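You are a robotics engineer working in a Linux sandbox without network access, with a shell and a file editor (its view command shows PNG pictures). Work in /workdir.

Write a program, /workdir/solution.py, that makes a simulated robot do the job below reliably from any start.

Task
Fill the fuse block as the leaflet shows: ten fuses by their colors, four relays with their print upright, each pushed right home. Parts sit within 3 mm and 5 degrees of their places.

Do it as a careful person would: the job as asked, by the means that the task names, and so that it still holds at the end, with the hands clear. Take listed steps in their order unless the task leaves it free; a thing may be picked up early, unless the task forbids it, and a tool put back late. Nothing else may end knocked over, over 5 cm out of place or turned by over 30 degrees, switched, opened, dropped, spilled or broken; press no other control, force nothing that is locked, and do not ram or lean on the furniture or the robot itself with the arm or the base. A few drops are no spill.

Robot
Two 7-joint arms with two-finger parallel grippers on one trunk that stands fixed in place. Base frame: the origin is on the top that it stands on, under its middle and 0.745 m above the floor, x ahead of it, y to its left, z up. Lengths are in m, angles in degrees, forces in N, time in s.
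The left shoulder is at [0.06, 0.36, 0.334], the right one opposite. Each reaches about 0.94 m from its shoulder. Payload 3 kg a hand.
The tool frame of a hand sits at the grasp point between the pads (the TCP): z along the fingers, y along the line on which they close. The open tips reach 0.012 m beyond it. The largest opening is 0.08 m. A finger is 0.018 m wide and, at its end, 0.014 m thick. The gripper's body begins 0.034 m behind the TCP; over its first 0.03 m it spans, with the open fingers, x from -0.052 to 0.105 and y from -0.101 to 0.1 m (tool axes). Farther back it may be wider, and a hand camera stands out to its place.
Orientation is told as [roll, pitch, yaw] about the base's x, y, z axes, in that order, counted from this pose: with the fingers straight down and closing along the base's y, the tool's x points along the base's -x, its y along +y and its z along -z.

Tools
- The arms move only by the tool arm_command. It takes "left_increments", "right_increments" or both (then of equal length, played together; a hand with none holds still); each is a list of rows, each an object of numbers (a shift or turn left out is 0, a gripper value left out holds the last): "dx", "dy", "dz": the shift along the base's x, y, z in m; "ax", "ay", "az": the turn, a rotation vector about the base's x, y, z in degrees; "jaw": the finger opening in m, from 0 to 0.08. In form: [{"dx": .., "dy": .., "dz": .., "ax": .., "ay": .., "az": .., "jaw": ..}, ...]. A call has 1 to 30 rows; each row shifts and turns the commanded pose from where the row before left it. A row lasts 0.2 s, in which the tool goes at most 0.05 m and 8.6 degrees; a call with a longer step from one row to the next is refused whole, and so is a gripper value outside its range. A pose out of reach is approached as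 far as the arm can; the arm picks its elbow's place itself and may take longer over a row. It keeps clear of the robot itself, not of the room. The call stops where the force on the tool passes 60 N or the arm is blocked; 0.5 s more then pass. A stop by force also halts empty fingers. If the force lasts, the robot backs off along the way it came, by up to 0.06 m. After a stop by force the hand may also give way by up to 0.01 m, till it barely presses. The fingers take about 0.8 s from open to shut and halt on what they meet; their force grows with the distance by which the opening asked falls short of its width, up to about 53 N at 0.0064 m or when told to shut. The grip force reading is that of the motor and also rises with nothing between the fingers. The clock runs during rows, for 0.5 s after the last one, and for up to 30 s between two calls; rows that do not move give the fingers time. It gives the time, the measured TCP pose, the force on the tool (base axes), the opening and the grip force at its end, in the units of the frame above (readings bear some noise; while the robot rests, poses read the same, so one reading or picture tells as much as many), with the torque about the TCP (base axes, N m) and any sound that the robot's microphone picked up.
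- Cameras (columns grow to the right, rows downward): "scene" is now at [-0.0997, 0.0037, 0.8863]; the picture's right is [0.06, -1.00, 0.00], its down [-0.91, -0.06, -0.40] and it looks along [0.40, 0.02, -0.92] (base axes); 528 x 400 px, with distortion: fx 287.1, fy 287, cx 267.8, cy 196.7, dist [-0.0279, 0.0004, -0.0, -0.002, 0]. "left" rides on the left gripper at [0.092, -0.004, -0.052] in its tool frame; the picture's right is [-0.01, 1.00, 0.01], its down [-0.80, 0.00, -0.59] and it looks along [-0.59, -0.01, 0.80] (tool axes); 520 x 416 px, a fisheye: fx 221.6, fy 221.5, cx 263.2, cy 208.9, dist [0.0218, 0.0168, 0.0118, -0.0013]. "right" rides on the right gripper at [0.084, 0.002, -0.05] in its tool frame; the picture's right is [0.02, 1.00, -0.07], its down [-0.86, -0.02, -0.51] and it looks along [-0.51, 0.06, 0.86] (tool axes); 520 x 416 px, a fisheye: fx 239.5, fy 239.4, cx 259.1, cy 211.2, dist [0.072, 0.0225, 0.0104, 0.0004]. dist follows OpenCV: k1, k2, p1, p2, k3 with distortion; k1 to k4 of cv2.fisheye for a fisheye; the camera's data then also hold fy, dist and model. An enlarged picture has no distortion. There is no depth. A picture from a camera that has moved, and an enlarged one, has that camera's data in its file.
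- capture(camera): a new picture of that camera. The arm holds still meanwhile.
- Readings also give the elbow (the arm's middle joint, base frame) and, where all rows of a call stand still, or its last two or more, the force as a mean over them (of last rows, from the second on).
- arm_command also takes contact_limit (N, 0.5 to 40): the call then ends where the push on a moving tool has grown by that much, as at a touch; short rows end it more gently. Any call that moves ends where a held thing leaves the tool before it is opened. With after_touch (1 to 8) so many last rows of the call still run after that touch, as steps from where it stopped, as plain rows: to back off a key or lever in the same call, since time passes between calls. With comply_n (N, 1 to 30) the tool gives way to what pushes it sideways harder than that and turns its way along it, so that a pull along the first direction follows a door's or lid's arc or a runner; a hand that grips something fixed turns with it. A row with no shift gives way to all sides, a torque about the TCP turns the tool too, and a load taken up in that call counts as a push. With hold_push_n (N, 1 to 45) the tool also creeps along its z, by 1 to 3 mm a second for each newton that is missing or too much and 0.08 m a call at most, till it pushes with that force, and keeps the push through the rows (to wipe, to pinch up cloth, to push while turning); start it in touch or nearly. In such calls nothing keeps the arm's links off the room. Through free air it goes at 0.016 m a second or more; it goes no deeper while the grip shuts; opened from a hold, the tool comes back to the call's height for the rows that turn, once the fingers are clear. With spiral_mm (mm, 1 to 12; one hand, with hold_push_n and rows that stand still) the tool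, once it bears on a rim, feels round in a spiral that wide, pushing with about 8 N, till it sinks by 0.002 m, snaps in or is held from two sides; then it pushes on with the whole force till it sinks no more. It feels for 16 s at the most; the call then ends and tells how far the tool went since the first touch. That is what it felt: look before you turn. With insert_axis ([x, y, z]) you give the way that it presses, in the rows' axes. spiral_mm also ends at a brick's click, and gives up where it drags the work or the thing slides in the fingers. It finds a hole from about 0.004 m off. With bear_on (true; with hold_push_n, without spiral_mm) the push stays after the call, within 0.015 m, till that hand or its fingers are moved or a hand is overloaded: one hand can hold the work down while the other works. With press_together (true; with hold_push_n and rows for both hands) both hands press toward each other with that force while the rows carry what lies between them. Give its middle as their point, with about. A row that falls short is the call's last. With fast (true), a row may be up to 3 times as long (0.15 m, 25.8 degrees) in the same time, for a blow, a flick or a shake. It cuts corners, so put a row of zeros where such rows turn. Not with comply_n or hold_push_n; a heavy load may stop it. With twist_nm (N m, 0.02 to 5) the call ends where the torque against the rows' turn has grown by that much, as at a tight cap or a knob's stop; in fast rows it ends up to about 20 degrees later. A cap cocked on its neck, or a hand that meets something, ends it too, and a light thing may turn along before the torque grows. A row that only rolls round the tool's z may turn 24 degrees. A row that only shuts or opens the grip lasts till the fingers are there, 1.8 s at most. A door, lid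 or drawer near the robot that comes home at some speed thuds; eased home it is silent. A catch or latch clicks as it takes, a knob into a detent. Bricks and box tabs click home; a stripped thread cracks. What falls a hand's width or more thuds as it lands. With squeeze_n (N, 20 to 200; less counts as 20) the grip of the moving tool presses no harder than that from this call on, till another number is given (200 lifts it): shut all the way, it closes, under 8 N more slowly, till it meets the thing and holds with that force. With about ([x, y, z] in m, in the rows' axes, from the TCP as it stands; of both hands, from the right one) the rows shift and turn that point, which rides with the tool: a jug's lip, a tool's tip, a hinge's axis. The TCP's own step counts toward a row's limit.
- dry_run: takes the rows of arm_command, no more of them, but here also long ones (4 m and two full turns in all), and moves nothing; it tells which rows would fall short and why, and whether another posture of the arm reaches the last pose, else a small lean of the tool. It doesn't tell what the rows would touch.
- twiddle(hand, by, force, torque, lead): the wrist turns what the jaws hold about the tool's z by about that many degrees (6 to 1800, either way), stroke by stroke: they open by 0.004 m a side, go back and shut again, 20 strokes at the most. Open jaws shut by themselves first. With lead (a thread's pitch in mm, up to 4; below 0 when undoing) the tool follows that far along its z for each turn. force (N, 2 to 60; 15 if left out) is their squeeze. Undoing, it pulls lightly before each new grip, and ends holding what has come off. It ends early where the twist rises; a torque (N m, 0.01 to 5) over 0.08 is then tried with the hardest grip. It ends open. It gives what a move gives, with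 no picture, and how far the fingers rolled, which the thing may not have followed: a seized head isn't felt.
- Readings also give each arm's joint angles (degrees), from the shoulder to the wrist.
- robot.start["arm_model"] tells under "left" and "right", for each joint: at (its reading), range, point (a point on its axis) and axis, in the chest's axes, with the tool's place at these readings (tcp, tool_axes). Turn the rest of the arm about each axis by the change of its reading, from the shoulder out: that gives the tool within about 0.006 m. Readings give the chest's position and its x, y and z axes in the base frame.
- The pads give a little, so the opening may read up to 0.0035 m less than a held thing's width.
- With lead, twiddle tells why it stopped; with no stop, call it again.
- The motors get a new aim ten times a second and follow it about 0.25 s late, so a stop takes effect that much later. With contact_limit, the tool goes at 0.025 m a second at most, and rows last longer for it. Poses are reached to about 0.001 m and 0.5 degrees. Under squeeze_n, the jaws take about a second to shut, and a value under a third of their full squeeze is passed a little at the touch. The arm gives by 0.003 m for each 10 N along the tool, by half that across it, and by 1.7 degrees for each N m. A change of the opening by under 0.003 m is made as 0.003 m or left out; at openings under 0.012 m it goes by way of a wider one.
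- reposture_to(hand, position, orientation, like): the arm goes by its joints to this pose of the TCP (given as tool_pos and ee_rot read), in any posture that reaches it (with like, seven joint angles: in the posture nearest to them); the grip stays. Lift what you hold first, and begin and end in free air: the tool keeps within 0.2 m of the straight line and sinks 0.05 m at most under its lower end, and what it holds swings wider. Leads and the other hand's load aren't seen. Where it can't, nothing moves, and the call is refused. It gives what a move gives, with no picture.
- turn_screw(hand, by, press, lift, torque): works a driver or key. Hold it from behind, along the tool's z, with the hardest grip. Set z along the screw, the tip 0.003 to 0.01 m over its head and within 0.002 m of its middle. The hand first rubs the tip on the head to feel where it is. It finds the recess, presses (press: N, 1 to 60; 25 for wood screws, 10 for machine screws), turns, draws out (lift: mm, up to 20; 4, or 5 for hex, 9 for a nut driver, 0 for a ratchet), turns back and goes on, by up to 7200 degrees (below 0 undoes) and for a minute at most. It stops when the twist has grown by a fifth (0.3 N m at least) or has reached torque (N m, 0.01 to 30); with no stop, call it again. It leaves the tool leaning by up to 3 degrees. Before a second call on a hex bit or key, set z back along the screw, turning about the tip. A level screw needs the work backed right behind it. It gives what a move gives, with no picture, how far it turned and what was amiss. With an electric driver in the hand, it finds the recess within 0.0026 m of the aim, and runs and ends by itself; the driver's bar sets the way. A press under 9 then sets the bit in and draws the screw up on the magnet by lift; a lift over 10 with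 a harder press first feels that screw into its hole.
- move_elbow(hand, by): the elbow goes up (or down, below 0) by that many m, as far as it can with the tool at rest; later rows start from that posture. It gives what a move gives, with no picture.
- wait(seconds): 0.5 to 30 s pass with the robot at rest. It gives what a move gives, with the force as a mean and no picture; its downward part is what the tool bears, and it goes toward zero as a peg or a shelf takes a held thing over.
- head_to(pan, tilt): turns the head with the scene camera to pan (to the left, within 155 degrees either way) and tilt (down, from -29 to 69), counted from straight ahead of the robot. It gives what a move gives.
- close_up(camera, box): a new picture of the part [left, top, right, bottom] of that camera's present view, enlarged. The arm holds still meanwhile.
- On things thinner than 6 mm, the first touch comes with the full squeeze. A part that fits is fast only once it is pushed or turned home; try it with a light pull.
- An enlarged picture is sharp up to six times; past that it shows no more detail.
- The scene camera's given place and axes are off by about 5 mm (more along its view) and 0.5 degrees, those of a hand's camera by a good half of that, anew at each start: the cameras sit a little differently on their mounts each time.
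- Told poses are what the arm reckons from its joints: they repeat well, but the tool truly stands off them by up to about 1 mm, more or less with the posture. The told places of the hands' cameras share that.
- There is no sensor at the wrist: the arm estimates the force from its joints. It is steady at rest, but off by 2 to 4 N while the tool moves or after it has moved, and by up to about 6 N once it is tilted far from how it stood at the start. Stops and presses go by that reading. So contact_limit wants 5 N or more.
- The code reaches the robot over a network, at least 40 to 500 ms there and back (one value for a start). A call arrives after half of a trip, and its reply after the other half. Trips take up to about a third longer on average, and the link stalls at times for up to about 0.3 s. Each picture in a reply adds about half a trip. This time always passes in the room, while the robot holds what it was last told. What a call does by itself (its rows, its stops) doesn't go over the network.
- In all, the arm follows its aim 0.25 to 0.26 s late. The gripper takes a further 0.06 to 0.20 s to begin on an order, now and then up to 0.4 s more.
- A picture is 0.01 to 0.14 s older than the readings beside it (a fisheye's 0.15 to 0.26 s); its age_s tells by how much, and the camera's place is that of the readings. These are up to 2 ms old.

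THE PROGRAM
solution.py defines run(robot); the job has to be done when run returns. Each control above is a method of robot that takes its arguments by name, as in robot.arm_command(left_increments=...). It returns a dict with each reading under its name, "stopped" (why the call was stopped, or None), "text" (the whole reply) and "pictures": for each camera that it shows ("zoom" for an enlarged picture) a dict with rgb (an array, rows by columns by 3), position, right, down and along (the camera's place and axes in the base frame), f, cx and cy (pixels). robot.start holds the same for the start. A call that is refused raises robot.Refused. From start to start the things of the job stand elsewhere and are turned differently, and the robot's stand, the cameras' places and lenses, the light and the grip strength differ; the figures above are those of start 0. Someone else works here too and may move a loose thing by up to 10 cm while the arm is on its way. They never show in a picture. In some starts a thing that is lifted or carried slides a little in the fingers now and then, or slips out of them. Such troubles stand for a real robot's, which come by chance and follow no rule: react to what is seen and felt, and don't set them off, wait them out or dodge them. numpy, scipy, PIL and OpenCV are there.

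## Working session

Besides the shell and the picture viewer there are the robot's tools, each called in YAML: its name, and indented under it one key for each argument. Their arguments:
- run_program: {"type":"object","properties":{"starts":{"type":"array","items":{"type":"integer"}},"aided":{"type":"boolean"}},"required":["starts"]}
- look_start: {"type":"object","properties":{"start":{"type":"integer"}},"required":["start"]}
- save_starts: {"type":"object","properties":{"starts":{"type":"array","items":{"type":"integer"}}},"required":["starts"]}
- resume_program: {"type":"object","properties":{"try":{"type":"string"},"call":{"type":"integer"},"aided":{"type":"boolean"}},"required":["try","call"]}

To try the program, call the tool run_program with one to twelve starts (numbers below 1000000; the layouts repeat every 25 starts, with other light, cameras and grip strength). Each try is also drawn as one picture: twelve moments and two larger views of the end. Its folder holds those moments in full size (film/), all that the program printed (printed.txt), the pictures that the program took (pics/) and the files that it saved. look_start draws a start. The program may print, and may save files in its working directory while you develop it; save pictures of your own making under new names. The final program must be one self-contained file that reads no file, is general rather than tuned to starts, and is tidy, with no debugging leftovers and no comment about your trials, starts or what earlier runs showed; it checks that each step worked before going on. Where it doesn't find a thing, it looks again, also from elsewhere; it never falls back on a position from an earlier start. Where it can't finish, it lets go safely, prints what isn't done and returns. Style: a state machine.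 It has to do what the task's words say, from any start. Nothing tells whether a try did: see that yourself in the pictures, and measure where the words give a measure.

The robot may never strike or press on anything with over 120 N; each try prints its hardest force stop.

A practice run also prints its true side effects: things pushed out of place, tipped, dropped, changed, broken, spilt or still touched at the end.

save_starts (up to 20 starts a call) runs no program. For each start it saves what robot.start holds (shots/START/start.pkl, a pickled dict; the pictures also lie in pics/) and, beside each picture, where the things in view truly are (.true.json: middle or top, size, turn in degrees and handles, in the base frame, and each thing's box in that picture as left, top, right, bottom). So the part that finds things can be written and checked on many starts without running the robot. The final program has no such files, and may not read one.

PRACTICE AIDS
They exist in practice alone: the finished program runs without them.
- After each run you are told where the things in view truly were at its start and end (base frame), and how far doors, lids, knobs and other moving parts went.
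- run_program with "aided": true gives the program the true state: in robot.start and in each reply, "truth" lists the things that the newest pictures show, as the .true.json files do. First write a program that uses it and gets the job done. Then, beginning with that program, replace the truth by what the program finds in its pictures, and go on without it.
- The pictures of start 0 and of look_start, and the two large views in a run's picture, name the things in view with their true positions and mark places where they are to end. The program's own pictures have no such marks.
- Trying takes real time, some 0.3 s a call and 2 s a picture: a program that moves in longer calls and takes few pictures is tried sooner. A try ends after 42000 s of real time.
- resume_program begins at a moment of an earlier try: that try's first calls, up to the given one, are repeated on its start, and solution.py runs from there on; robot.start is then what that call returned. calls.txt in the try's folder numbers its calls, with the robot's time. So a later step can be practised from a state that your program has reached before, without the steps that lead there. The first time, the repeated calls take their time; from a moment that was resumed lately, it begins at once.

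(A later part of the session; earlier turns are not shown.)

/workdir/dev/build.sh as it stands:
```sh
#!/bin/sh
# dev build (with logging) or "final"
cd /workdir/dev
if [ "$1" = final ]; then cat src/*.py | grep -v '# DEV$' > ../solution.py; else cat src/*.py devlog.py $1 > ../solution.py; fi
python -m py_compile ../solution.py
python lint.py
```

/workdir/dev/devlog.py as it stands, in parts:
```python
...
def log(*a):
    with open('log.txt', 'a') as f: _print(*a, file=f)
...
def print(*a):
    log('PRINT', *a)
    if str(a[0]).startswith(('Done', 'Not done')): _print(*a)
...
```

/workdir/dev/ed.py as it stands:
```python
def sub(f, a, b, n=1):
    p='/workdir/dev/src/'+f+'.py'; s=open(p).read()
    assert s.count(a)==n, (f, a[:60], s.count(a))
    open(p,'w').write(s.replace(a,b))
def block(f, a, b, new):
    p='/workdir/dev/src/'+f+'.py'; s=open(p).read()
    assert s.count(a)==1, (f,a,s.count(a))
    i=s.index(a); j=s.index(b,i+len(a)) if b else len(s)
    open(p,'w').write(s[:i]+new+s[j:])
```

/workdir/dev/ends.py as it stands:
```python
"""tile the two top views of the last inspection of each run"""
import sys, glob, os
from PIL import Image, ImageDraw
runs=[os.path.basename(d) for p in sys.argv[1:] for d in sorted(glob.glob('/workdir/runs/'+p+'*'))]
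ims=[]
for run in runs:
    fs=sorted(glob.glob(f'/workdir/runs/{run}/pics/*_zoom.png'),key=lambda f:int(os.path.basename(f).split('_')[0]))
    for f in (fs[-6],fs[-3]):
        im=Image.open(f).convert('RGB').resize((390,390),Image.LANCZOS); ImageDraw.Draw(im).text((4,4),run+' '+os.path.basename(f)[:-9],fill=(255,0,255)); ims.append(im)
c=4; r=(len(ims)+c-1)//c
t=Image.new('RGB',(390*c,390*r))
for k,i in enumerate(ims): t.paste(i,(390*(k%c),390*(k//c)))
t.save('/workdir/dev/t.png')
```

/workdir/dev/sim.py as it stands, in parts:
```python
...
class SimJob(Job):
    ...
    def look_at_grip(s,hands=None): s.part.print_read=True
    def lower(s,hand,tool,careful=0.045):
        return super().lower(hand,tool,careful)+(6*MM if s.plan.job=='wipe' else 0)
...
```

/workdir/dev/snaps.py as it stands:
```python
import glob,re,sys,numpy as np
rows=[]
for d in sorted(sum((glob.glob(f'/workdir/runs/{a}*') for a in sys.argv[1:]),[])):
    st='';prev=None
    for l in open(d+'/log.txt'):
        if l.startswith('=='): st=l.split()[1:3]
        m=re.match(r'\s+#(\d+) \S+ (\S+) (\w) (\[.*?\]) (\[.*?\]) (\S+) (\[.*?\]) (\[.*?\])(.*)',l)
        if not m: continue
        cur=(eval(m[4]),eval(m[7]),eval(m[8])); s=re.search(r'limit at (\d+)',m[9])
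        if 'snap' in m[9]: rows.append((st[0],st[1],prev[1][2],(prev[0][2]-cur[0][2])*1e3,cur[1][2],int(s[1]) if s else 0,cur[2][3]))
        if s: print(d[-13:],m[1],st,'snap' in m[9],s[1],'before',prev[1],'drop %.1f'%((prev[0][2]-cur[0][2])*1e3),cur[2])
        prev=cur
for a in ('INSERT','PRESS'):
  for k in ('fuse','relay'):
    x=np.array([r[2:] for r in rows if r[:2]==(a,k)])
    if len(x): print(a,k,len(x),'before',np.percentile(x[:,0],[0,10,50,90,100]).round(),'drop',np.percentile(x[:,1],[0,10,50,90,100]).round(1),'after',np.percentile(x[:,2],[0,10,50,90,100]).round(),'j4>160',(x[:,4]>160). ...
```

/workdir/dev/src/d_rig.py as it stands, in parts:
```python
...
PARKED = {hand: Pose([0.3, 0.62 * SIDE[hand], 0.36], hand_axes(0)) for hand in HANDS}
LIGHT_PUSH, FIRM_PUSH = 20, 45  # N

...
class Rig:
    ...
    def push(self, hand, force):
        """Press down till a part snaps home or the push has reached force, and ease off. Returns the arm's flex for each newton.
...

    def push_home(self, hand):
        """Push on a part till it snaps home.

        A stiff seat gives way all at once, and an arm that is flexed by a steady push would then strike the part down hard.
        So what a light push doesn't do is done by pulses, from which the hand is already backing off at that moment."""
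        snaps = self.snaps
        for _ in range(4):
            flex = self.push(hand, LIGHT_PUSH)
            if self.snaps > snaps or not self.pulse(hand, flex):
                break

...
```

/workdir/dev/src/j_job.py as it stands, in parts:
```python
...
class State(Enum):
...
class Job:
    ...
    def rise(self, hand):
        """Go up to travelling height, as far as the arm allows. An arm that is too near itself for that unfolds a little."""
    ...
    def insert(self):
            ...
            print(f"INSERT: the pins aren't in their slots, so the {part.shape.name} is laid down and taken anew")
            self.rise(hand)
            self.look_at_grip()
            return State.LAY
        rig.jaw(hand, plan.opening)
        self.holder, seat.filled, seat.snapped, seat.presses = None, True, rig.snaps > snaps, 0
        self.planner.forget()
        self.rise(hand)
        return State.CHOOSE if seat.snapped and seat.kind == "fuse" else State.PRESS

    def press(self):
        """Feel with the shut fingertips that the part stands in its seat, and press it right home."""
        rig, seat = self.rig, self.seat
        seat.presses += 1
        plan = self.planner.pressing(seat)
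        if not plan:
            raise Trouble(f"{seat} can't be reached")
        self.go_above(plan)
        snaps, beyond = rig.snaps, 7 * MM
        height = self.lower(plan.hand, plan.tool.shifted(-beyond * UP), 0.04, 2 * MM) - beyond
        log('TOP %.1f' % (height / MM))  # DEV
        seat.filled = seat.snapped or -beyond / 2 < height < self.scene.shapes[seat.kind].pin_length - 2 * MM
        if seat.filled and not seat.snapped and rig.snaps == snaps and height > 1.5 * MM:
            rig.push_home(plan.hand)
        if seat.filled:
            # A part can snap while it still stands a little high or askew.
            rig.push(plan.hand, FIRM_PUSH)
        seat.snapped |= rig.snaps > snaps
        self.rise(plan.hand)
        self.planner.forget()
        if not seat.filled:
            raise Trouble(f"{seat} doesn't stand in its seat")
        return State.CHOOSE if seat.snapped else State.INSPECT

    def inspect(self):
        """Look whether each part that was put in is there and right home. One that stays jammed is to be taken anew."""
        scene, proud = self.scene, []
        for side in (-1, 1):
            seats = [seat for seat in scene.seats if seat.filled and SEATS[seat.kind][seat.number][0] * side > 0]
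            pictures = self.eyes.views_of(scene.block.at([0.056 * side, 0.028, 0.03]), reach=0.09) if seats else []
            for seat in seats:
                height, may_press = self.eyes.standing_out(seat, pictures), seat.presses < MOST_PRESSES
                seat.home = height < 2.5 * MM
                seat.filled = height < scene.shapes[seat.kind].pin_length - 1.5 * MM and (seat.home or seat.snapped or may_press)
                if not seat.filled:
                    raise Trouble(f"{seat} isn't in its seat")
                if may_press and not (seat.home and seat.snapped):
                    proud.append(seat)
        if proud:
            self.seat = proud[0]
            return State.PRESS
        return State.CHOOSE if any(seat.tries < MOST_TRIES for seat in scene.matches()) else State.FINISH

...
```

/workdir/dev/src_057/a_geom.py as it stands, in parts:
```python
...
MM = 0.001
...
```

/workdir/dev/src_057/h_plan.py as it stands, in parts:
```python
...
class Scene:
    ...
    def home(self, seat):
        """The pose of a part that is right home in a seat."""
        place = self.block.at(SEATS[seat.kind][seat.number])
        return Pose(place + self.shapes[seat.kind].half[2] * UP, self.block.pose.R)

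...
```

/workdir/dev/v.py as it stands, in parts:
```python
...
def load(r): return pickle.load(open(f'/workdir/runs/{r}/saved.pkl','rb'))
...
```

```bash
cd /workdir/dev; sed -i 's/def lower(s,hand,tool,careful=0.045):/def lower(s,hand,tool,careful=0.045,step=0.004):/' sim.py; python snaps.py 060; python chk.py 060; for d in ../runs/060*; do echo $d $(grep -c "heard: snap" $d/log.txt); grep -h "^PRINT" $d/log.txt | sort | uniq -c; done
```

```text
060_start4023 874 ['PRESS', 'fuse'] False 62 before [-0.6, 1.9, 11.5] drop -0.3 [67, 41, 1, 98, 0, 38, -23]
060_start4023 1058 ['PRESS', 'fuse'] False 67 before [1.1, 4.8, 10.4] drop 0.3 [65, 36, 1, 108, 0, 34, -24]
060_start4023 1151 ['PRESS', 'fuse'] True 82 before [1.9, -0.1, 5.9] drop 3.5 [55, 23, 5, 133, -5, 22, -26]
060_start4023 1299 ['PRESS', 'fuse'] False 60 before [1.9, 1.7, 9.6] drop 0.8 [64, 38, 3, 104, -2, 35, -23]
INSERT fuse 51 before [-1.  1. 14. 17. 19.] drop [ 0.3  1.1  2.  10.7 12.3] after [-0.  1. 14. 18. 20.] j4>160 10
INSERT relay 7 before [12. 14. 16. 18. 20.] drop [1.  1.1 1.7 2.7 3.6] after [12. 13. 15. 22. 22.] j4>160 2
PRESS fuse 19 before [ 4.  6. 16. 25. 35.] drop [-0.1  0.6  1.7  3.9  4.7] after [-0.  1. 15. 23. 33.] j4>160 0
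PRESS relay 21 before [ 1.  7. 17. 18. 20.] drop [-0.1  0.5  1.6  3.2 31.1] after [-0.  1. 16. 19. 20.] j4>160 2
060_start1024 FBrS phI! pS pL phI! pI! D pRS pI! pI pL phI phI pI phI pI DS pL phI pI pL phI pI ?
  entered 2.4 6.8 3.5 3.9 7.7 10.1 8.5 8.5 9.3 8.5 9.1 9.1 7.5 8.7 | seat min score 0.59 heights -0.4..1.1 refused 1
    #195 INSERTED False [ 0.3  1.2 -5.5]
    #347 PICK #347 dry right short: row 2, 3, 4 (row 2: the arm can't take that pose from this posture; short by 0.006 m and 0.0 degrees; ano
    #417 INSERTED False [ 0.4 -0.1 -3.8]
    #484 INSERTED False [-0.7 -0.8 -5. ]
    #571 PICK stopped in row 4 (left hand): the held thing left the tool
    #574 PICK the relay has left the fingers
    #683 INSERTED False [-3.6  1.4 -3.4]
    #966 DRAG stopped in row 3 (right hand): the held thing left the tool
060_start211 FBrSS DSS DRSS D D DS D D DS DSS DSS phI! phI! pL phI! pL phI! pI pI pI pL phI phI phI phI pI pL phI phI ?
  entered 5.7 4.7 6.7 5.5 13.3 9.4 8.2 9.5 10.6 9.9 11.8 13.3 9.3 10.1 | seat min score 0.46 heights -2.0..0.1 refused 1
    #485 DRAG #485 dry right short: row 7, 8 (row 7: the arm would meet the robot's body; short by 0.05 m and 0.0 degrees; another posture of
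    #487 DRAG #487 dry right short: row 7, 8 (row 7: the arm would meet the robot's body; short by 0.05 m and 0.0 degrees; another posture of
    #489 DRAG #489 dry right short: row 7, 8 (row 7: the arm would meet the robot's body; short by 0.05 m and 0.0 degrees; another posture of
    #489 DRAG the right arm would fall short
    #849 DRAG left hand oor: row 5 (row 5: the arm is stretched; short by 0.016 m and 0.0 degrees)
    #967 DRAG stopped in row 5 (right hand): the held thing left the tool
    #1488 INSERTED False [ 0.4  2.3 -5.2]
    #1573 INSERTED False [-2.2  2.4 -3.5]
    #1687 INSERTED False [ 0.8  0.6 -4. ]
    #1801 INSERTED False [ 1.7  2.7 -3.8]
060_start3004 FBrS D pI! phI! phI! pRS phI! pL phI pL phI! pL phI! phI pI! pL pL phI phI pL phI pI pI ?
  entered 6.4 7.6 7.9 6.2 9.8 8.6 9.4 14.1 9.3 9.9 9.5 9.7 11.0 10.2 | seat min score 0.62 heights -0.6..0.3 refused 1
    #224 INSERTED False [-3.9 -1.4 -3.5]
    #321 INSERTED False [-0.5  0.4 -3.2]
    #421 INSERTED False [-1.8  0.3 -0.4]
    #468 PICK stopped in row 4 (left hand): the held thing left the tool
    #470 PICK the relay has left the fingers
    #549 INSERTED False [ 1.3 -0.1 -5.6]
    #765 INSERTED False [ 1.1  0.1 -2. ]
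    #880 INSERTED False [ 0.5  0.1 -0.9]
    #981 INSERTED False [ 0.4  0.5 -2.6]
060_start4002 FBrSS D D pL phI! pI! pS pL phI! pL phI! pL phI pRS pL phI D pL pL phI pLRS D pL phI phI pI phI pI pI pI ?
  entered 3.8 3.2 6.2 8.1 13.9 13.0 12.9 13.2 13.6 13.0 12.6 12.9 15.1 9.8 | seat min score 0.57 heights -0.6..0.4 refused 13
    #296 INSERTED False [-0.4 -0.6 -4.1]
    #371 INSERTED False [ 0.4  0.3 -0.1]
    #539 INSERTED False [ 0.1  1.  -0.3]
    #647 INSERTED False [ 0.5 -0.3  0.4]
    #769 PICK stopped in row 4 (left hand): the held thing left the tool
    #772 PICK the fuse has left the fingers
    #1017 LAY dq 1 heard: thud | stopped (left hand): the held thing left the tool
    #1017 LAY the left arm stopped on its way: stopped (left hand): the held thing left the tool; the commanded 
060_start4011 FBrS D D D D D phI! phI! pRS phI! pL phI! pI! pI! pI! phI! pL phI pL D pL phI phI pI phI pL phI ?
  entered 6.8 6.9 7.4 7.4 9.2 8.1 8.0 8.4 9.4 8.9 11.2 11.5 9.6 11.1 | seat min score 0.57 heights 0.0..1.1 refused 2
    #169 DRAG stopped in row 1 (left hand): the held thing left the tool
    #216 DRAG left hand oor: row 2 (row 2: the arm is stretched; short by 0.01 m and 0.0 degrees)
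    #369 INSERTED False [ 1.4  1.5 -3.2]
    #427 PICK stopped in row 4 (left hand): the held thing left the tool
    #430 PICK the relay has left the fingers
    #513 INSERTED False [ 0.6  0.8 -3.3]
    #613 INSERTED False [ 0.9  0.4 -1.3]
    #664 INSERTED False [-0.4 -0.1 -1.6]
    #722 INSERTED False [ 0.7  0.7 -3.5]
    #778 INSERTED False [ 0.9 -0.4 -3.5]
    #843 INSERTED False [ 0.4 -0.4 -3.1]
060_start4016 FBrS D D phI! phI! pL phI! phIL pI! D phI pL phI pI pL phI phI phI pI pI pI! pL phI! ?
  entered 6.9 8.8 7.4 6.7 12.6 13.1 10.1 12.7 12.0 12.7 13.6 10.7 8.7 9.3 | seat min score 0.61 heights -0.7..1.3 refused 0
    #396 INSERTED False [-1.9 -0.9 -3. ]
    #890 INSERTED False [ 0.   0.1 -3. ]
    #983 INSERTED False [-0.9  1.3 -2.6]
060_start4023 FBrS pL pL phI! phI! phI! pI! phI! phI! pL pRS pL phI! pI! phI! pI! pL phI! pLRSS D phI! pS pI! pI! ?
  entered 7.4 8.2 8.3 7.5 7.8 6.7 3.2 7.8 4.1 4.7 6.8 7.2 4.2 6.0 | seat min score 0.58 heights -1.4..0.2 refused 5
    #256 INSERTED False [ 0.2 -0.  -3.4]
    #509 INSERTED False [ 1.7 -1.1 -3.2]
    #615 INSERTED False [ 0.1  0.4 -4.5]
    #713 PICK heard: thud | stopped in row 8 (right hand): the held thing left the tool
    #715 PICK the fuse has left the fingers
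    #833 INSERTED False [-0.7  1.5 -4.8]
    #874 PRESS stopped in row 3 (left hand): the force on the tool passed its limit at 62 N
    #911 INSERTED False [-0.4  0.8 -4.3]
    #998 INSERTED False [-1.1  2.  -4.9]
    #1058 PRESS stopped in row 2 (left hand): the force on the tool passed its limit at 67 N
    #1094 INSERTED False [ 0.8  1.9 -4.9]
    #1151 PRESS heard: snap | stopped in row 2 (left hand): the force on the tool passed its limit at 82 N
../runs/060_start1024 14
      1 PRINT Done: all fuses and relays are right home.
      1 PRINT PICK: the relay has left the fingers
../runs/060_start211 14
      1 PRINT DRAG: the right arm would fall short
      1 PRINT Done: all fuses and relays are right home.
../runs/060_start3004 14
      1 PRINT Done: all fuses and relays are right home.
      1 PRINT PICK: the relay has left the fingers
../runs/060_start4002 14
      1 PRINT Done: all fuses and relays are right home.
      1 PRINT LAY: the left arm stopped on its way: stopped (left hand): the held thing left the tool; the commanded pose is now the measured one
      1 PRINT PICK: the fuse has left the fingers
../runs/060_start4011 14
      1 PRINT Done: all fuses and relays are right home.
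      1 PRINT PICK: the relay has left the fingers
../runs/060_start4016 14
      1 PRINT Done: all fuses and relays are right home.
../runs/060_start4023 14
      1 PRINT Done: all fuses and relays are right home.
      1 PRINT LAY: the left arm stopped on its way: stopped (left hand): the held thing left the tool; the commanded pose is now the measured one
      1 PRINT PICK: the fuse has left the fingers
```

```bash
cd /workdir/dev; cat > pz.py <<'E'
"""z/force trace of the PRESS states with pulses: pz.py <run>"""
import re,sys
out=[];cur=None;pt=0
for l in open(f'/workdir/runs/{sys.argv[1]}/log.txt'):
    if l.startswith('=='):
        cur=[l.split()[2]] if l.startswith('== PRESS') else None; on=False
        if cur: out.append(cur)
    if cur and l.startswith('TOP'): on=True; cur.append(l.strip()+' '+last)
    m=re.match(r'\s+#(\d+) (\S+) (\S+) (\w) (\[.*?\]) (\[.*?\]) (\S+) (\[.*?\]) (\[.*?\])(.*)',l)
    if m:
        p,f,t=eval(m[5]),eval(m[8]),float(m[2]); s=re.search(r'limit at (\d+)',m[10]); last='#%s %s %.1f:'%(m[1],m[4],p[2]*1e3)
        if cur and on: cur.append('%s%.1f/%.0f%s%s'%('^'*(t-pt>2.25),p[2]*1e3,f[2],'S'*('snap' in m[10]),'!'+s[1] if s else ''))
        pt=t
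for c in out:
    if any('^' in x or '!' in x for x in c[:-1]): print(*c[:-1])
E
python pz.py 060_start4023; for r in 211 1024 4002 4011 3004; do echo $r; python pz.py 060_start$r | cut -c1-260; done
```

```text
relay TOP 4.9 #266 r 72.0: 71.9/4 71.9/9 71.9/15 71.5/19 71.2/23 71.3/-2 71.3/6 ^71.2/10 ^71.1/10 ^71.1/9 ^69.4/5 69.4/12 69.3/18 67.7/17S 67.8/0 67.7/6 67.7/12 67.6/17 67.2/21 67.1/24 67.1/30 67.1/35 67.1/40 67.1/45 67.1/50 67.1/1
fuse TOP 4.7 #522 l 68.1: 68.0/5 67.9/9 67.8/14 67.7/19 67.6/23 67.8/3 67.8/8 ^67.8/8 ^67.8/8 ^67.8/8 ^67.7/9 ^67.7/9 ^67.7/9 ^67.5/7 ^67.5/8 ^67.4/9 ^67.3/10 ^67.0/10 ^66.8/6 ^66.8/6 ^66.3/6 66.3/9 66.3/12 66.0/18 65.9/22 65.9/1 65.9/8 ^65.9/9 ^65.5/9 ^65.4/9 ^65.3/5 ^64.6/6 64.6/10 64.5/12 64.5/16 64.4/20 62.7/22S 62.8/0 62.8/2 62.7/9 62.7/11 62.6/16 62.6/20 62.6/24 62.6/28 62.6/32 62.6/37 62.6/40 62.6/44 62.5/48 62.9/1
fuse TOP 4.6 #625 l 68.0: 67.9/4 67.7/7 67.5/12 67.5/15 67.4/18 67.4/22 67.5/1 67.5/8 ^67.5/10 ^67.6/8 ^67.6/8 ^67.2/10 ^67.2/8 ^67.2/7 ^67.2/8 ^67.4/9 ^67.3/7 ^67.2/7 ^67.1/7 ^67.0/7 ^66.9/6 ^66.9/6 ^66.5/4 ^65.0/2S 63.2/2 63.1/6 63.1/10 62.9/14 62.8/17 62.8/21 64.3/0 62.8/3 62.8/6 62.7/10 62.8/14 62.6/18 62.6/22 62.6/26 62.5/29 62.4/34 62.4/37 62.4/41 62.4/45 63.3/-1
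fuse TOP 5.3 #844 l 68.7: 68.7/5 68.8/9 68.7/12 68.7/15 68.7/19 68.4/22 68.5/1 68.4/9 ^68.6/9 ^68.7/9 ^68.4/8 ^68.5/10 ^68.5/9 ^68.5/10 ^68.5/12 ^68.5/10 ^68.5/10 ^68.3/11 ^68.2/11 ^68.2/12 ^68.1/10 ^68.0/12 ^67.9/11 ^68.0/9 ^68.1/10 ^68.0/10 ^67.9/11 ^68.1/8 ^67.9/12 68.2/5!62 68.2/8 68.1/11 68.1/14 68.0/18 68.0/21 67.8/25 67.7/26 67.5/28 67.3/32 66.6/35 62.5/33S 62.7/6 124.5/-1
fuse TOP 5.1 #921 l 68.5: 68.5/4 68.5/8 68.5/12 68.1/16 67.9/18 67.5/22 67.7/1 67.7/9 ^67.9/8 ^67.9/10 ^67.8/8 ^67.8/10 ^67.9/10 ^68.0/11 ^68.0/11 ^67.9/10 ^64.6/4 64.6/9 64.5/12 64.1/16 62.8/15S 63.0/2 63.0/6 62.9/8 62.9/14 62.6/19 62.6/21 62.5/25 62.5/29 62.5/33 62.4/36 62.4/40 62.4/44 62.4/48 62.6/1
fuse TOP 5.6 #1009 l 69.0: 68.9/4 68.6/8 68.6/13 68.5/16 68.5/18 68.2/22 68.4/1 68.4/9 ^68.3/10 ^68.3/9 ^68.2/8 ^68.2/10 ^68.2/10 ^68.1/8 ^68.4/10 ^68.3/10 ^68.2/10 ^68.1/12 ^68.1/9 ^68.0/9 ^67.9/8 ^67.6/8 ^67.5/8 ^67.3/8 67.3/12 67.3/17 67.2/20 67.4/1 67.4/8 ^67.5/9 ^67.5/10 ^67.5/9 ^67.6/8 ^67.6/11 ^67.6/8 ^67.6/11 ^67.5/7 ^67.6/9 ^67.7/8 ^67.6/11 ^67.6/9 ^67.6/6 ^67.3/11 ^67.3/11 ^67.3/9 ^67.2/10 ^67.1/8 ^67.2/10 66.9/3!67 67.0/6 67.0/10 67.2/13 67.2/16 67.2/20 67.2/24 67.1/27 67.0/31 66.9/34 62.2/30S 62.3/3
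fuse TOP 5.4 #1104 l 68.8: 68.8/5 68.7/10 68.7/13 68.3/17 68.1/19 67.7/23 67.8/0 67.8/8 ^67.7/12 ^67.8/11 ^67.8/11 ^67.8/10 ^67.8/11 ^67.7/8 ^67.5/9 ^67.5/9 ^67.4/8 ^67.3/8 ^67.2/9 ^67.1/8 ^67.0/6 ^66.8/6 ^66.5/6 66.5/11 66.5/15 66.5/19 66.5/24 66.6/1 66.6/6 ^66.7/10 ^66.8/8 ^66.8/9 ^67.1/8 ^67.1/9 ^67.1/10 ^67.1/9 ^67.1/9 ^67.2/8 ^67.2/8 ^67.2/10 ^67.3/10 ^67.2/6 ^67.2/8 ^67.1/9 ^67.0/8 ^66.0/6 62.5/1S!82 62.4/6 62.4/10 62.3/15 62.3/20 62.3/24 62.4/2 62.4/6 62.4/10 62.3/15 62.3/20 62.3/23 62.2/27 62.2/32 62.2/35 62.1/39 62.1/44 62.1/48 62.7/1
fuse TOP 5.1 #1245 l 68.5: 68.5/4 68.5/8 68.5/12 68.4/15 68.4/18 68.1/22 68.1/1 68.0/8 ^68.1/10 ^68.1/10 ^68.1/9 ^68.1/8 ^68.1/8 ^68.1/7 ^68.1/10 ^68.0/10 ^67.9/7 ^67.7/6 ^67.7/7 ^67.6/6 ^67.4/6 ^67.4/8 ^67.3/7 ^67.2/6 ^67.2/8 ^67.1/5 ^67.0/7 67.0/11 67.0/15 67.0/19 67.0/22 66.9/-1 66.8/6 ^67.1/12 ^67.1/7 ^67.1/7 ^67.1/10 ^67.0/9 ^67.1/10 ^67.1/9 ^67.1/7 ^67.1/8 ^67.1/10 ^67.2/9 ^67.1/7 ^67.1/10 ^67.0/6 ^66.9/8 ^66.8/8 ^66.7/9 ^66.6/7 ^66.5/7 ^66.4/10 65.6/-0!60 65.6/2 65.7/5 65.6/10 65.6/12 65.5/15 65.5/19 65.4/23 65.6/1 65.5/8 ^65.5/8 ^65.3/7 ^65.2/7 ^65.2/9 ^65.1/8 ^65.0/6 ^64.4/4 64.4/8 64.4/12 64.4/16 64.3/19 64.3/22 64.4/-0S 64.4/3 64.4/6 64.3/10 64.3/14 64.3/18 64.2/21 62.5/24 62.5/26 62.5/30 62.4/34 62.4/35 62.4/39 62.4/43 62.4/45 62.8/2 125.1/-1
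fuse TOP 5.6 #1486 l 69.0: 68.9/3 68.9/8 68.6/12 68.2/14 67.9/17 67.5/20 68.1/1 67.9/6 ^67.9/12 ^67.6/12 ^67.9/8 ^67.9/10 ^67.8/7 ^67.8/9 ^67.9/9 ^67.9/9 ^67.6/9 ^64.3/2 64.3/5 64.2/11S 64.2/2 64.2/6 64.1/10 64.1/14 63.8/17 62.7/18 62.6/22 62.5/25 62.5/28 62.5/32 62.4/36 62.4/39 62.4/42 62.4/47 62.5/3
fuse TOP 5.7 #1622 l 69.1: 69.0/6 69.0/10 68.9/14 68.5/18 68.4/20 68.5/3 68.4/10 ^68.4/9 ^68.3/10 ^68.1/7 ^68.1/10 ^68.0/6 ^68.0/8 ^68.0/9 ^67.4/7 67.4/11 67.4/16 67.4/20 67.4/4 67.5/11 ^67.5/11 ^67.5/10 ^67.6/10 ^67.6/8 ^67.5/10 ^67.6/9 ^67.5/10 ^67.6/9 ^67.5/7 ^67.5/8 ^67.5/6 ^67.4/7 ^67.3/9 ^67.2/8 ^67.2/8 ^67.1/8 ^66.9/8 ^66.8/7 ^64.2/1S 63.8/4 63.7/7 63.7/11 63.7/15 63.6/20 62.7/22 62.7/2 62.6/4 62.6/9 62.6/14 62.5/17 62.5/21 62.4/25 62.4/29 62.4/33 62.4/36 62.4/41 62.3/46 62.9/3
fuse TOP 5.6 #1719 r 69.0: 68.8/8 68.7/12 67.9/21 68.1/1 68.1/9 ^67.7/9 ^67.6/6 ^67.7/7 ^67.8/8 ^67.7/4 ^67.7/6 ^67.7/7 ^67.7/7 ^67.7/8 ^67.7/6 ^67.7/4 ^67.7/4 ^67.7/7 ^66.4/1 65.5/5 65.5/13 64.7/18 62.7/18S 63.8/0 62.5/3 62.5/12 62.3/21 62.2/29 62.2/38 62.2/47 62.6/-1 124.7/-3
211
relay TOP 5.7 #1498 l 73.9: 73.9/6 73.8/10 73.8/15 73.4/19 73.2/22 73.3/2 73.3/9 ^73.2/9 ^73.1/10 ^73.1/10 ^73.1/10 ^73.1/10 ^73.1/9 ^73.1/9 ^71.2/5 71.1/11 71.1/15 70.9/19 69.1/19S 69.2/3 69.1/7 69.1/12 69.1/16 68.4/18 68.0/21 67.9/27 67.9/31 67.9/35 67.9/40 
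relay TOP 6.3 #1583 l 74.5: 74.5/6 74.3/10 74.1/15 73.8/19 73.5/20 73.6/1 73.6/9 ^73.5/11 ^73.3/12 ^73.3/12 ^73.2/8 ^73.1/8 ^73.0/9 ^73.2/8 ^73.2/7 ^73.3/10 ^71.1/4 71.1/9 71.1/13 71.1/18 68.6/19S 68.8/2 68.7/6 68.7/11 68.7/15 68.6/19 67.9/22 67.9/25 67.9/28 6
relay TOP 5.9 #1697 l 74.1: 74.0/4 73.9/9 73.7/12 73.7/16 73.2/18 72.8/24 73.2/2 73.2/9 ^73.2/10 ^73.2/10 ^73.0/8 ^73.0/10 ^73.0/9 ^73.0/8 ^73.0/7 ^73.0/8 ^70.8/4 70.8/9 70.8/12 70.8/17 69.1/16S 69.1/2 69.1/4 69.1/8 69.1/12 69.0/16 68.0/18 68.0/22 68.0/25 67.9
relay TOP 5.8 #1811 l 74.0: 73.9/4 73.8/8 73.8/12 73.7/15 73.5/17 73.5/20 73.9/1 73.7/7 ^73.6/10 ^73.4/11 ^73.4/11 ^73.4/12 ^73.4/12 ^73.4/10 ^73.4/10 ^73.4/11 ^73.6/10 ^73.3/9 ^71.1/7 71.1/10 71.1/14 71.1/18 69.5/18 68.2/20S 68.2/4 68.2/8 68.2/11 68.2/16 68.1
1024
relay TOP 6.2 #205 r 78.9: 78.8/5 78.7/10 78.5/15 78.3/18 77.7/22 78.2/2 78.1/7 ^78.1/11 ^78.0/8 ^77.8/9 ^77.8/8 ^77.8/9 ^77.7/12 ^77.7/11 ^77.7/11 ^77.7/9 ^74.0/2S 73.9/6 73.9/11 73.9/15 72.7/16 72.5/21 72.6/3 72.5/8 72.5/13 72.5/18 72.5/23 72.5/27 72.5/31 72
relay TOP 5.7 #427 r 78.4: 78.5/6 78.4/12 78.2/16 77.9/18 77.5/23 77.8/1 77.7/8 ^77.6/8 ^77.6/8 ^77.4/9 ^77.4/9 ^77.5/9 ^77.7/12 ^74.6/3 74.6/8 74.6/14 74.0/16S 74.0/3 74.0/5 73.9/11 73.9/16 72.5/20 72.5/24 72.4/30 72.4/34 72.4/40 72.4/44 72.4/49 72.6/4
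relay TOP 5.8 #495 l 78.5: 78.5/5 78.2/8 78.1/13 78.0/16 77.5/20 77.8/4 77.7/8 ^77.6/12 ^77.5/10 ^77.5/10 ^77.4/9 ^77.3/7 ^77.4/8 ^77.3/8 ^77.3/8 ^77.3/9 ^77.2/9 ^77.1/8 ^77.2/8 ^77.2/8 ^77.1/8 ^73.9/1S 72.7/4 72.7/9 72.6/12 72.6/16 72.6/18 72.3/21 72.2/1 72.2
relay TOP 5.9 #694 l 78.6: 78.5/6 78.4/10 78.1/12 78.0/15 77.5/18 77.1/21 77.2/1 77.2/9 ^77.3/9 ^77.3/10 ^77.1/11 ^77.1/12 ^77.1/9 ^77.0/11 ^77.1/11 ^77.0/11 ^73.9/5 73.9/10 73.8/13 73.8/17 72.5/19S 72.5/4 72.5/8 72.5/12 72.4/14 72.2/18 72.0/22 72.0/25 72.0/26
4002
relay TOP 6.3 #306 r 72.3: 72.3/9 72.2/16 71.9/21 72.0/2 72.0/8 ^71.8/8 ^71.7/8 ^71.7/8 ^71.6/8 ^71.5/8 ^71.5/7 ^71.5/7 ^71.5/8 ^71.6/9 ^71.5/9 ^71.5/7 ^71.5/6 ^71.5/8 ^71.6/7 ^71.8/5 ^70.3/1 70.0/7 70.0/15 69.9/17 67.8/17S 68.5/0 67.5/6 67.5/11 67.3/17 66.8/2
relay TOP 6.0 #381 r 72.0: 72.0/6 72.0/12 71.9/18 71.5/24 72.0/3 71.8/9 ^71.9/10 ^71.6/11 ^71.7/11 ^71.7/12 ^71.8/12 ^71.8/8 ^71.8/8 ^71.7/9 ^71.7/7 ^71.8/10 ^69.6/1 69.1/7 69.1/14 68.6/18 67.3/18S 67.3/1 67.3/8 67.2/14 66.8/18 66.6/23 66.6/30 66.5/36 66.5/43 
relay TOP 6.2 #549 r 72.2: 72.2/7 72.2/13 72.1/19 71.7/24 72.2/3 72.0/10 ^72.0/10 ^71.9/12 ^71.9/11 ^71.8/12 ^71.9/11 ^71.6/10 ^71.6/10 ^71.6/7 ^71.6/10 ^69.4/1 69.2/9 69.0/17 68.1/18S 68.2/1 68.1/9 67.9/17 66.8/20 66.8/26 66.8/33 66.8/41 66.7/48 66.7/3
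relay TOP 6.7 #657 r 72.7: 72.6/6 72.4/11 72.4/16 72.1/19 71.4/23 72.3/4 71.8/8 ^72.0/10 ^72.0/8 ^71.9/9 ^71.8/9 ^71.8/9 ^71.6/10 ^71.7/11 ^71.7/10 ^69.5/5 69.5/10 69.4/16 68.1/18S 67.9/1 67.9/7 67.8/12 67.7/17 66.7/19 66.7/25 66.7/28 66.7/33 66.7/38 66.7/43 6
4011
relay TOP 4.9 #379 l 72.4: 72.3/4 72.2/8 71.9/10 71.9/13 71.9/17 71.8/21 72.0/0 71.9/8 ^71.8/10 ^71.8/8 ^71.9/9 ^71.9/10 ^71.8/10 ^71.0/7 ^69.4/3 69.3/7 69.3/12 69.3/17 69.3/20 69.4/1 69.3/9 ^69.3/10S 69.3/12 69.2/17 69.2/21 69.3/2 69.2/6 69.2/10 69.2/14 69.1/
fuse TOP 2.6 #677 l 66.4: 66.3/6 66.1/10 65.7/15 64.6/16S 64.7/2 64.6/6 64.5/11 64.4/15 63.5/18 63.5/22 63.5/27 63.4/31 63.4/35 63.4/40 63.4/44 63.4/49 ^63.6/3
3004
relay TOP 5.6 #234 l 77.3: 77.3/5 77.3/10 77.2/15 77.2/20 77.3/1 77.2/8 ^77.1/9 ^77.1/9 ^76.8/6 ^76.8/5 ^76.8/8 ^76.5/6 ^76.5/7 ^76.3/6 ^76.2/7 76.2/12 76.2/18 76.2/22 76.2/1 76.1/8 ^76.1/8 ^76.1/8 ^76.1/9 ^76.1/9 ^76.1/9 ^76.1/8 ^76.1/8 ^76.0/9 ^75.9/9 ^75.4/
relay TOP 5.6 #331 r 77.3: 77.2/5 77.2/9 77.1/15 77.0/19 76.5/25 76.5/-0 76.5/6 ^76.4/9 ^76.4/9 ^76.4/8 ^76.4/9 ^76.4/10 ^76.0/7 ^76.1/7 ^75.8/6 ^75.7/6 ^75.3/6 75.3/12 75.3/17 75.3/22 75.6/1 75.6/9 ^75.6/9 ^75.6/8 ^75.5/8 ^75.5/8 ^75.5/9 ^75.5/9 ^75.5/9 ^75.5
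relay TOP 2.8 #434 l 74.5: 74.4/5 74.4/10 74.3/14 74.1/18 74.3/20 ^74.2/0 74.2/8 ^73.9/11 ^73.4/8S 73.4/13 73.4/17 73.3/21 73.5/1 73.5/5 73.5/10 73.5/14 73.4/19 73.4/22 71.8/24 71.8/29 71.7/34 71.7/37 71.7/41 71.7/45 71.9/1
relay TOP 6.4 #559 l 78.1: 78.0/5 77.9/9 77.6/13 77.6/15 77.5/19 77.4/22 77.4/1 77.4/9 ^77.6/11 ^77.6/10 ^77.2/8 ^76.6/8 ^76.7/8 ^76.6/8 ^76.6/8 ^76.3/8 76.3/11 76.3/16 76.3/20 76.3/24 76.4/2 76.3/8 ^76.3/10 ^76.3/11 ^76.3/10 ^76.3/10 ^76.4/10 ^76.4/11 ^76.6/9
fuse TOP 2.1 #775 l 69.8: 69.7/6 69.6/11 69.6/16 69.5/20 69.5/2 69.5/9 ^69.5/9 ^69.5/7 ^69.4/7 ^69.3/6 ^68.6/6S 68.5/11 68.3/15 68.3/20 67.3/22 67.4/2 67.4/6 67.3/11 67.3/15 67.3/20 67.3/25 67.2/28 67.2/33 67.2/37 67.2/41 67.2/46 67.4/1
fuse TOP 2.3 #893 l 70.0: 70.0/6 69.9/10 69.9/14 69.9/19 69.8/23 69.7/2 70.0/8 ^69.9/9 ^69.9/9 ^69.8/9 ^69.8/8 ^69.7/8 ^69.6/8 ^68.7/6S 68.6/10 68.6/15 68.6/19 68.5/23 68.8/3 68.8/6 68.7/10 68.7/14 68.5/19 68.4/22 68.3/27 67.3/28 67.3/31 67.3/35 67.2/39 67.2/4
fuse TOP 3.8 #994 l 71.5: 71.5/6 71.5/11 71.5/16 71.4/20 71.4/3 71.4/8 ^71.5/8 ^71.4/9 ^71.4/9 ^71.1/8 ^70.6/6 ^70.4/8 ^69.4/6 69.4/11 69.3/15 69.3/19 67.7/20S 67.7/4 67.8/8 67.8/12 67.7/16 67.6/20 67.3/24 67.2/29 67.2/32 67.1/36 67.1/40 67.1/44 67.1/47 67.3/3
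```

```bash
cd /workdir/dev; cat > fx.py <<'E'
import re,sys,numpy as np
run,a,b=sys.argv[1],int(sys.argv[2]),int(sys.argv[3])
rest=None;off=np.zeros(2);load=np.zeros(3)
for l in open(f'/workdir/runs/{run}/log.txt'):
    m=re.match(r'\s+#(\d+) (\S+) (\S+) (\w) (\[.*?\]) (\[.*?\]) (\S+) (\[.*?\]) (\[.*?\])(.*)',l)
    if m and a<=int(m[1])<=b:
        p,f=np.array(eval(m[5]))*1e3,np.array(eval(m[8]))
        if rest is None: rest=f*[1,1,0]; p0=p
        else: off+=0.2*load[:2]; load=f-rest
        print(m[1],(p-p0).round(1),m[6],f,'aim',off.round(1))
E
python fx.py 060_start4023 844 858; echo ...; python fx.py 060_start4023 874 885
```

```text
844 [0. 0. 0.] [0.0, 0.0, -92.2] [0.9 1.4 1.1] aim [0. 0.]
845 [-0.1  0.1  0. ] [0.1, -0.1, -92.2] [3.1 1.4 5.1] aim [0. 0.]
846 [ 0.  -0.9  0.1] [0.1, -0.2, -92.2] [1.7 2.1 9. ] aim [0.4 0. ]
847 [ 0.2 -0.7  0. ] [0.0, -0.3, -92.2] [ 0.   1.6 11.6] aim [0.6 0.1]
848 [ 0.1 -1.2  0. ] [0.1, -0.3, -92.2] [ 1.3  2.9 15. ] aim [0.4 0.2]
849 [ 0.2 -1.3  0. ] [0.1, -0.4, -92.2] [ 0.2  3.7 18.7] aim [0.5 0.5]
850 [ 0.3 -1.1 -0.3] [0.0, -0.5, -92.2] [ 0.2  2.9 21.7] aim [0.4 0.9]
851 [ 0.2 -0.5 -0.2] [-0.1, -0.2, -92.2] [2.5 0.6 1.2] aim [0.2 1.2]
852 [ 0.1 -0.7 -0.3] [0.0, -0.6, -92.2] [2.2 0.4 8.9] aim [0.5 1.1]
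853 [-0.3 -1.1 -0.1] [0.0, -0.6, -92.3] [1.7 0.4 9.2] aim [0.8 0.9]
854 [ 0.  -1.7  0. ] [0.0, -0.6, -92.2] [-0.6  2.3  8.9] aim [1.  0.7]
855 [ 0.2 -0.5 -0.3] [-0.1, -0.6, -92.2] [0.1 1.1 8.2] aim [0.7 0.9]
856 [ 0.  -1.1 -0.2] [0.0, -0.6, -92.2] [2.4 0.4 9.6] aim [0.5 0.8]
857 [ 0.2 -0.9 -0.2] [0.0, -0.5, -92.2] [1.6 1.4 9. ] aim [0.8 0.6]
858 [ 0.5 -0.8 -0.2] [0.0, -0.6, -92.2] [ 0.6  1.8 10. ] aim [0.9 0.6]
...
874 [0. 0. 0.] [-0.1, -1.4, -92.2] [3.7 2.  4.7] aim [0. 0.]
875 [-0.1 -0.5  0. ] [0.0, -1.5, -92.2] [3.6 3.  7.7] aim [0. 0.]
876 [-0.2 -0.6 -0.1] [0.0, -1.5, -92.2] [ 2.6  3.4 11.2] aim [-0.   0.2]
877 [-0.2 -0.8 -0.1] [0.1, -1.6, -92.2] [ 3.5  3.9 14.5] aim [-0.2  0.5]
878 [-0.2 -0.7 -0.2] [0.1, -1.7, -92.2] [ 2.4  4.4 17.6] aim [-0.3  0.9]
879 [-0.2 -1.1 -0.2] [0.1, -1.7, -92.2] [ 2.   4.5 20.9] aim [-0.5  1.3]
880 [-0.2 -0.7 -0.4] [0.2, -1.8, -92.2] [ 2.   3.8 24.9] aim [-0.9  1.8]
881 [-0.1 -0.8 -0.5] [0.3, -1.9, -92.2] [ 2.3  3.9 26.1] aim [-1.2  2.2]
882 [-0.1 -0.5 -0.7] [0.3, -1.9, -92.2] [ 2.1  4.1 28. ] aim [-1.5  2.6]
883 [-0.1 -1.  -0.9] [0.3, -1.9, -92.2] [ 1.6  5.1 31.6] aim [-1.8  3. ]
884 [-0.3  0.  -1.6] [0.4, -2.0, -92.2] [ 1.8  5.3 34.8] aim [-2.2  3.6]
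885 [-0.4  0.3 -5.7] [0.3, -2.0, -92.2] [ 2.8  3.2 32.6] aim [-2.6  4.3]
```

```bash
cd /workdir/dev; python pz.py 060_start3004 | grep relay | cut -c200-700; python - <<'E'
import glob,re,numpy as np
R=[]
for d in sorted(glob.glob('/workdir/runs/0[3-6]*')):
    st=['','']; prev=None
    try: f=open(d+'/log.txt')
    except: continue
    if d[-13:-10] in ('055','056','057','058','059'): continue
    for l in f:
        if l.startswith('=='): st=(l.split()+[''])[1:3]
        m=re.match(r'\s+#(\d+) \S+ (\S+) (\w) (\[.*?\]) (\[.*?\]) (\S+) (\[.*?\]) (\[.*?\])(.*)',l)
        if not m: continue
        cur=eval(m[7]); s=re.search(r'limit at (\d+)',m[9])
        if 'snap' in m[9] and prev and prev[2]>=28: R.append((st[0],st[1],int(prev[2]),int(s[1]) if s else 0))
        prev=cur
for a in ('INSERT','PRESS'):
    for k in ('fuse','relay'): print(a,k,*['%d%s'%(r[2],'!%d'%r[3] if r[3] else '') for r in sorted(R) if r[:2]==(a,k)])
E
```

```text
76.1/9 ^76.1/9 ^76.1/9 ^76.1/8 ^76.1/8 ^76.0/9 ^75.9/9 ^75.4/6 ^73.2/1S 73.1/6 73.0/11 72.8/16 72.8/18 72.7/22 72.9/1 72.8/6 72.8/10 72.8/16 72.7/20 71.8/23 71.7/26 71.7/32 71.7/36 71.7/40 71.7/46 71.8/1
^75.6/9 ^75.6/8 ^75.5/8 ^75.5/8 ^75.5/9 ^75.5/9 ^75.5/9 ^75.5/9 ^75.2/8 ^72.8/0S 72.8/5 72.7/10 72.7/15 72.6/20 73.0/1 72.9/6 72.9/11 72.9/17 72.9/22 71.7/24 71.7/28 71.6/34 71.6/38 71.5/43 71.5/48 71.9/1
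7 71.7/41 71.7/45 71.9/1
^76.3/10 ^76.3/11 ^76.3/10 ^76.3/10 ^76.4/10 ^76.4/11 ^76.6/9 ^76.5/9 ^76.5/9 ^76.2/8 ^76.1/8 ^76.1/9 ^73.5/3 73.4/8 73.4/12 73.4/16 73.4/20 73.5/1S 73.6/6 73.6/10 73.5/13 73.5/17 73.5/21 73.4/25 73.3/28 72.3/27 72.2/34 72.1/37 72.1/39 72.0/43 72.0/47 72.2/1
INSERT fuse 28 28 28 29 29 29 30 30 30 31 31 33 33 33 34 34 34 34 35 37 39 40 41 41 42
INSERT relay 28 28 28 28 28 29 29 29 29 30 30 30 31 31 31 31 31 32 32 32 32 33 33 33 34 34 34 34 34 35 35 35 36 36 36 36!60 37 37 37 38 38 38 38 38!77 39!60 41 41!69 43 45
PRESS fuse 28 29 30 30 31 31 31!60 32 32 32 33 33 34 34 37 37 38
PRESS relay 28 28 29 29 30 30 32 32 32!60 33 33 33 33 33!107 35 36 37!60
```

```bash
cd /workdir/dev; grep -h "^SEAT \|^STAND\|^OUT" ../runs/060_start4016/log.txt | head -3; grep -n "log(" src/i_eyes.py; python - <<'E'
import glob,re,numpy as np
R=[]
for d in sorted(glob.glob('/workdir/runs/060*')+glob.glob('/workdir/runs/054*')+glob.glob('/workdir/runs/044*')):
    z=[]
    for l in open(d+'/log.txt'):
        if l.startswith('=='): st=l
        if l.startswith('INSERTED True') and 'fuse' in st: z.append(float(re.findall(r'-?\d+\.\d*',l)[-1]))
    print(d[-13:],z)
E
```

```text
SEAT relay 1 from the left 0.64 [ 0.6  0.  -0.7]
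SEAT relay 2 from the left 0.75 [ 0.5 -0.2 -0.3]
SEAT fuse 2 from the left 0.68 [ 0.9 -0.1 -0.2]
55:        log('STUDY', shape.name, pose.p.round(4), pose.R[:, 2].round(2), 'score %.2f hue %.0f sat %.2f' % (part.score, heading(part.colour), np.linalg.norm(part.colour)), bool(upright), len(pictures))  # DEV
92:                log('CAND', shape.name, pose.p.round(3), '%.2f' % score)  # DEV
137:        log('CONFIRM %.2f %.2f' % (fitter.score(shape, fit), fitter.score(shape, pose)), ((fit.p - pose.p) / MM).round(1))  # DEV
151:        for fit in fits: log('  GRIP %.2f' % fitter.score(shape, fit), ((fit.p - guess.p) @ tool.R / MM).round(1), (rotvec(fit.R @ guess.R.T) @ tool.R).round(1), '*' * (fit is best))  # DEV
164:        log('SEAT', seat, '%.2f' % fitter.score(shape, best, which=shape.on_body), ((best.p - home.p) / MM).round(1))  # DEV
044_start2001 [-0.1, 1.0, 0.8, 0.1, -0.6, 0.3, 1.6, 0.5]
044_start2002 [0.5, -1.8, -0.8, 0.7]
044_start2005 [-0.5, -0.2, -0.5, 0.7, 0.9, 0.2, 1.2]
044_start2009 [-0.3, 0.3]
044_start2014 [1.3, 0.8, 1.0]
044_start2017 [0.6, -0.8, -1.2, -0.7, -1.1, -2.6, -0.8, -0.9, 0.7, -0.8]
044_start2021 [0.0, -0.4, 0.8, -0.2, -0.3, 0.2, 0.8]
044_start2024 [0.8, 0.2, 0.0, 1.4, 0.5, 0.6, -0.3, 1.0]
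054_start4002 [0.6, 0.3, 1.3, 1.9, 0.3, 0.6, 0.2, 1.2, 1.2, 2.4]
054_start4004 [1.1, 0.7, 0.6, 0.9, 1.0, 0.2, 0.6, 0.7, 0.1, 0.8]
054_start4011 [0.3, 0.1, 0.1, 0.4, 0.2]
054_start4016 [-0.1, -0.2, -0.3, -0.2, -0.2, 0.3, -0.2]
054_start4018 [0.0, 1.0, 0.4, 0.3, -0.2, 1.1, -0.2, -0.4]
054_start4019 [-0.5, -0.4, -0.8, -0.4]
054_start4020 [0.9]
054_start4023 []
060_start1024 [-0.9, 0.3, 0.3, 0.4, -0.6, 0.2, -0.0, 0.2, -1.3, 0.6]
/060_start211 [0.9, 2.1, 0.6, 1.5, 2.2, 1.0, 1.1, 2.3, 0.8, 0.9]
060_start3004 [0.7, 1.2, 1.0, 1.2, 0.3, 1.2, 1.0]
060_start4002 [1.8, 1.0, 0.8, 1.2, 1.6, 0.9, 0.6, 0.9, 2.8, 2.5]
060_start4011 [0.0, 0.4, 0.2, 0.9, 0.9, -1.0]
060_start4016 [0.4, -0.9, 0.7, 0.4, 0.8, 0.5, 1.5, -0.0]
060_start4023 []
```

```bash
cd /workdir/dev; cat > /tmp/e.py <<'E'
from ed import *
sub('d_rig','LIGHT_PUSH, FIRM_PUSH = 20, 45  # N','LIGHT_PUSH, SEATING_PUSH, FIRM_PUSH = 20, 36, 50  # N')
block('d_rig','    def push_home(self','        snaps = self.snaps\n        for _ in range(4)','''    def work_in(self, hand):
        """Push on a part that would land hard, till it snaps home.

        A stiff seat gives way all at once, and an arm that is flexed by a steady push would then strike the part down.
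        So what a light push doesn't do is done by pulses, from which the hand is already backing off at that moment."""
''')
block('j_job','        seat.filled = seat.snapped or -beyond','        self.rise(plan.hand)','''        seat.snapped |= rig.snaps > snaps
        seat.filled = seat.snapped or -beyond / 2 < height < self.scene.shapes[seat.kind].pin_length - 2 * MM
        if seat.filled and not seat.snapped:
            if seat.kind == "relay" and height > 1.5 * MM:
                rig.work_in(plan.hand)
            if rig.snaps == snaps:
                rig.push(plan.hand, FIRM_PUSH)
            seat.snapped = rig.snaps > snaps
        if seat.snapped:
            # A part can snap while it still stands a little high or askew.
            rig.push(plan.hand, SEATING_PUSH)
''')
sub('j_job','        return State.CHOOSE if seat.snapped and seat.kind == "fuse" else State.PRESS\n','        return State.PRESS\n')
E
PYTHONPATH=. python /tmp/e.py; cd ..; dev/build.sh | grep -v "undefined top"; cd dev; OMP_NUM_THREADS=1 timeout 400 python sim.py 012_start0 2>&1 | tail -3; python ends.py 060
```

```text
0 12/12 cpu140 sim1425 carry 7m x0.14..0.46 y-0.25..0.31 z0.20 PSSSSPSSSSWSSSSh. h. LSSSSh. . h. PSSSSLSSSSh. . h. LSSSSh. . LSSSSh. h. 
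```

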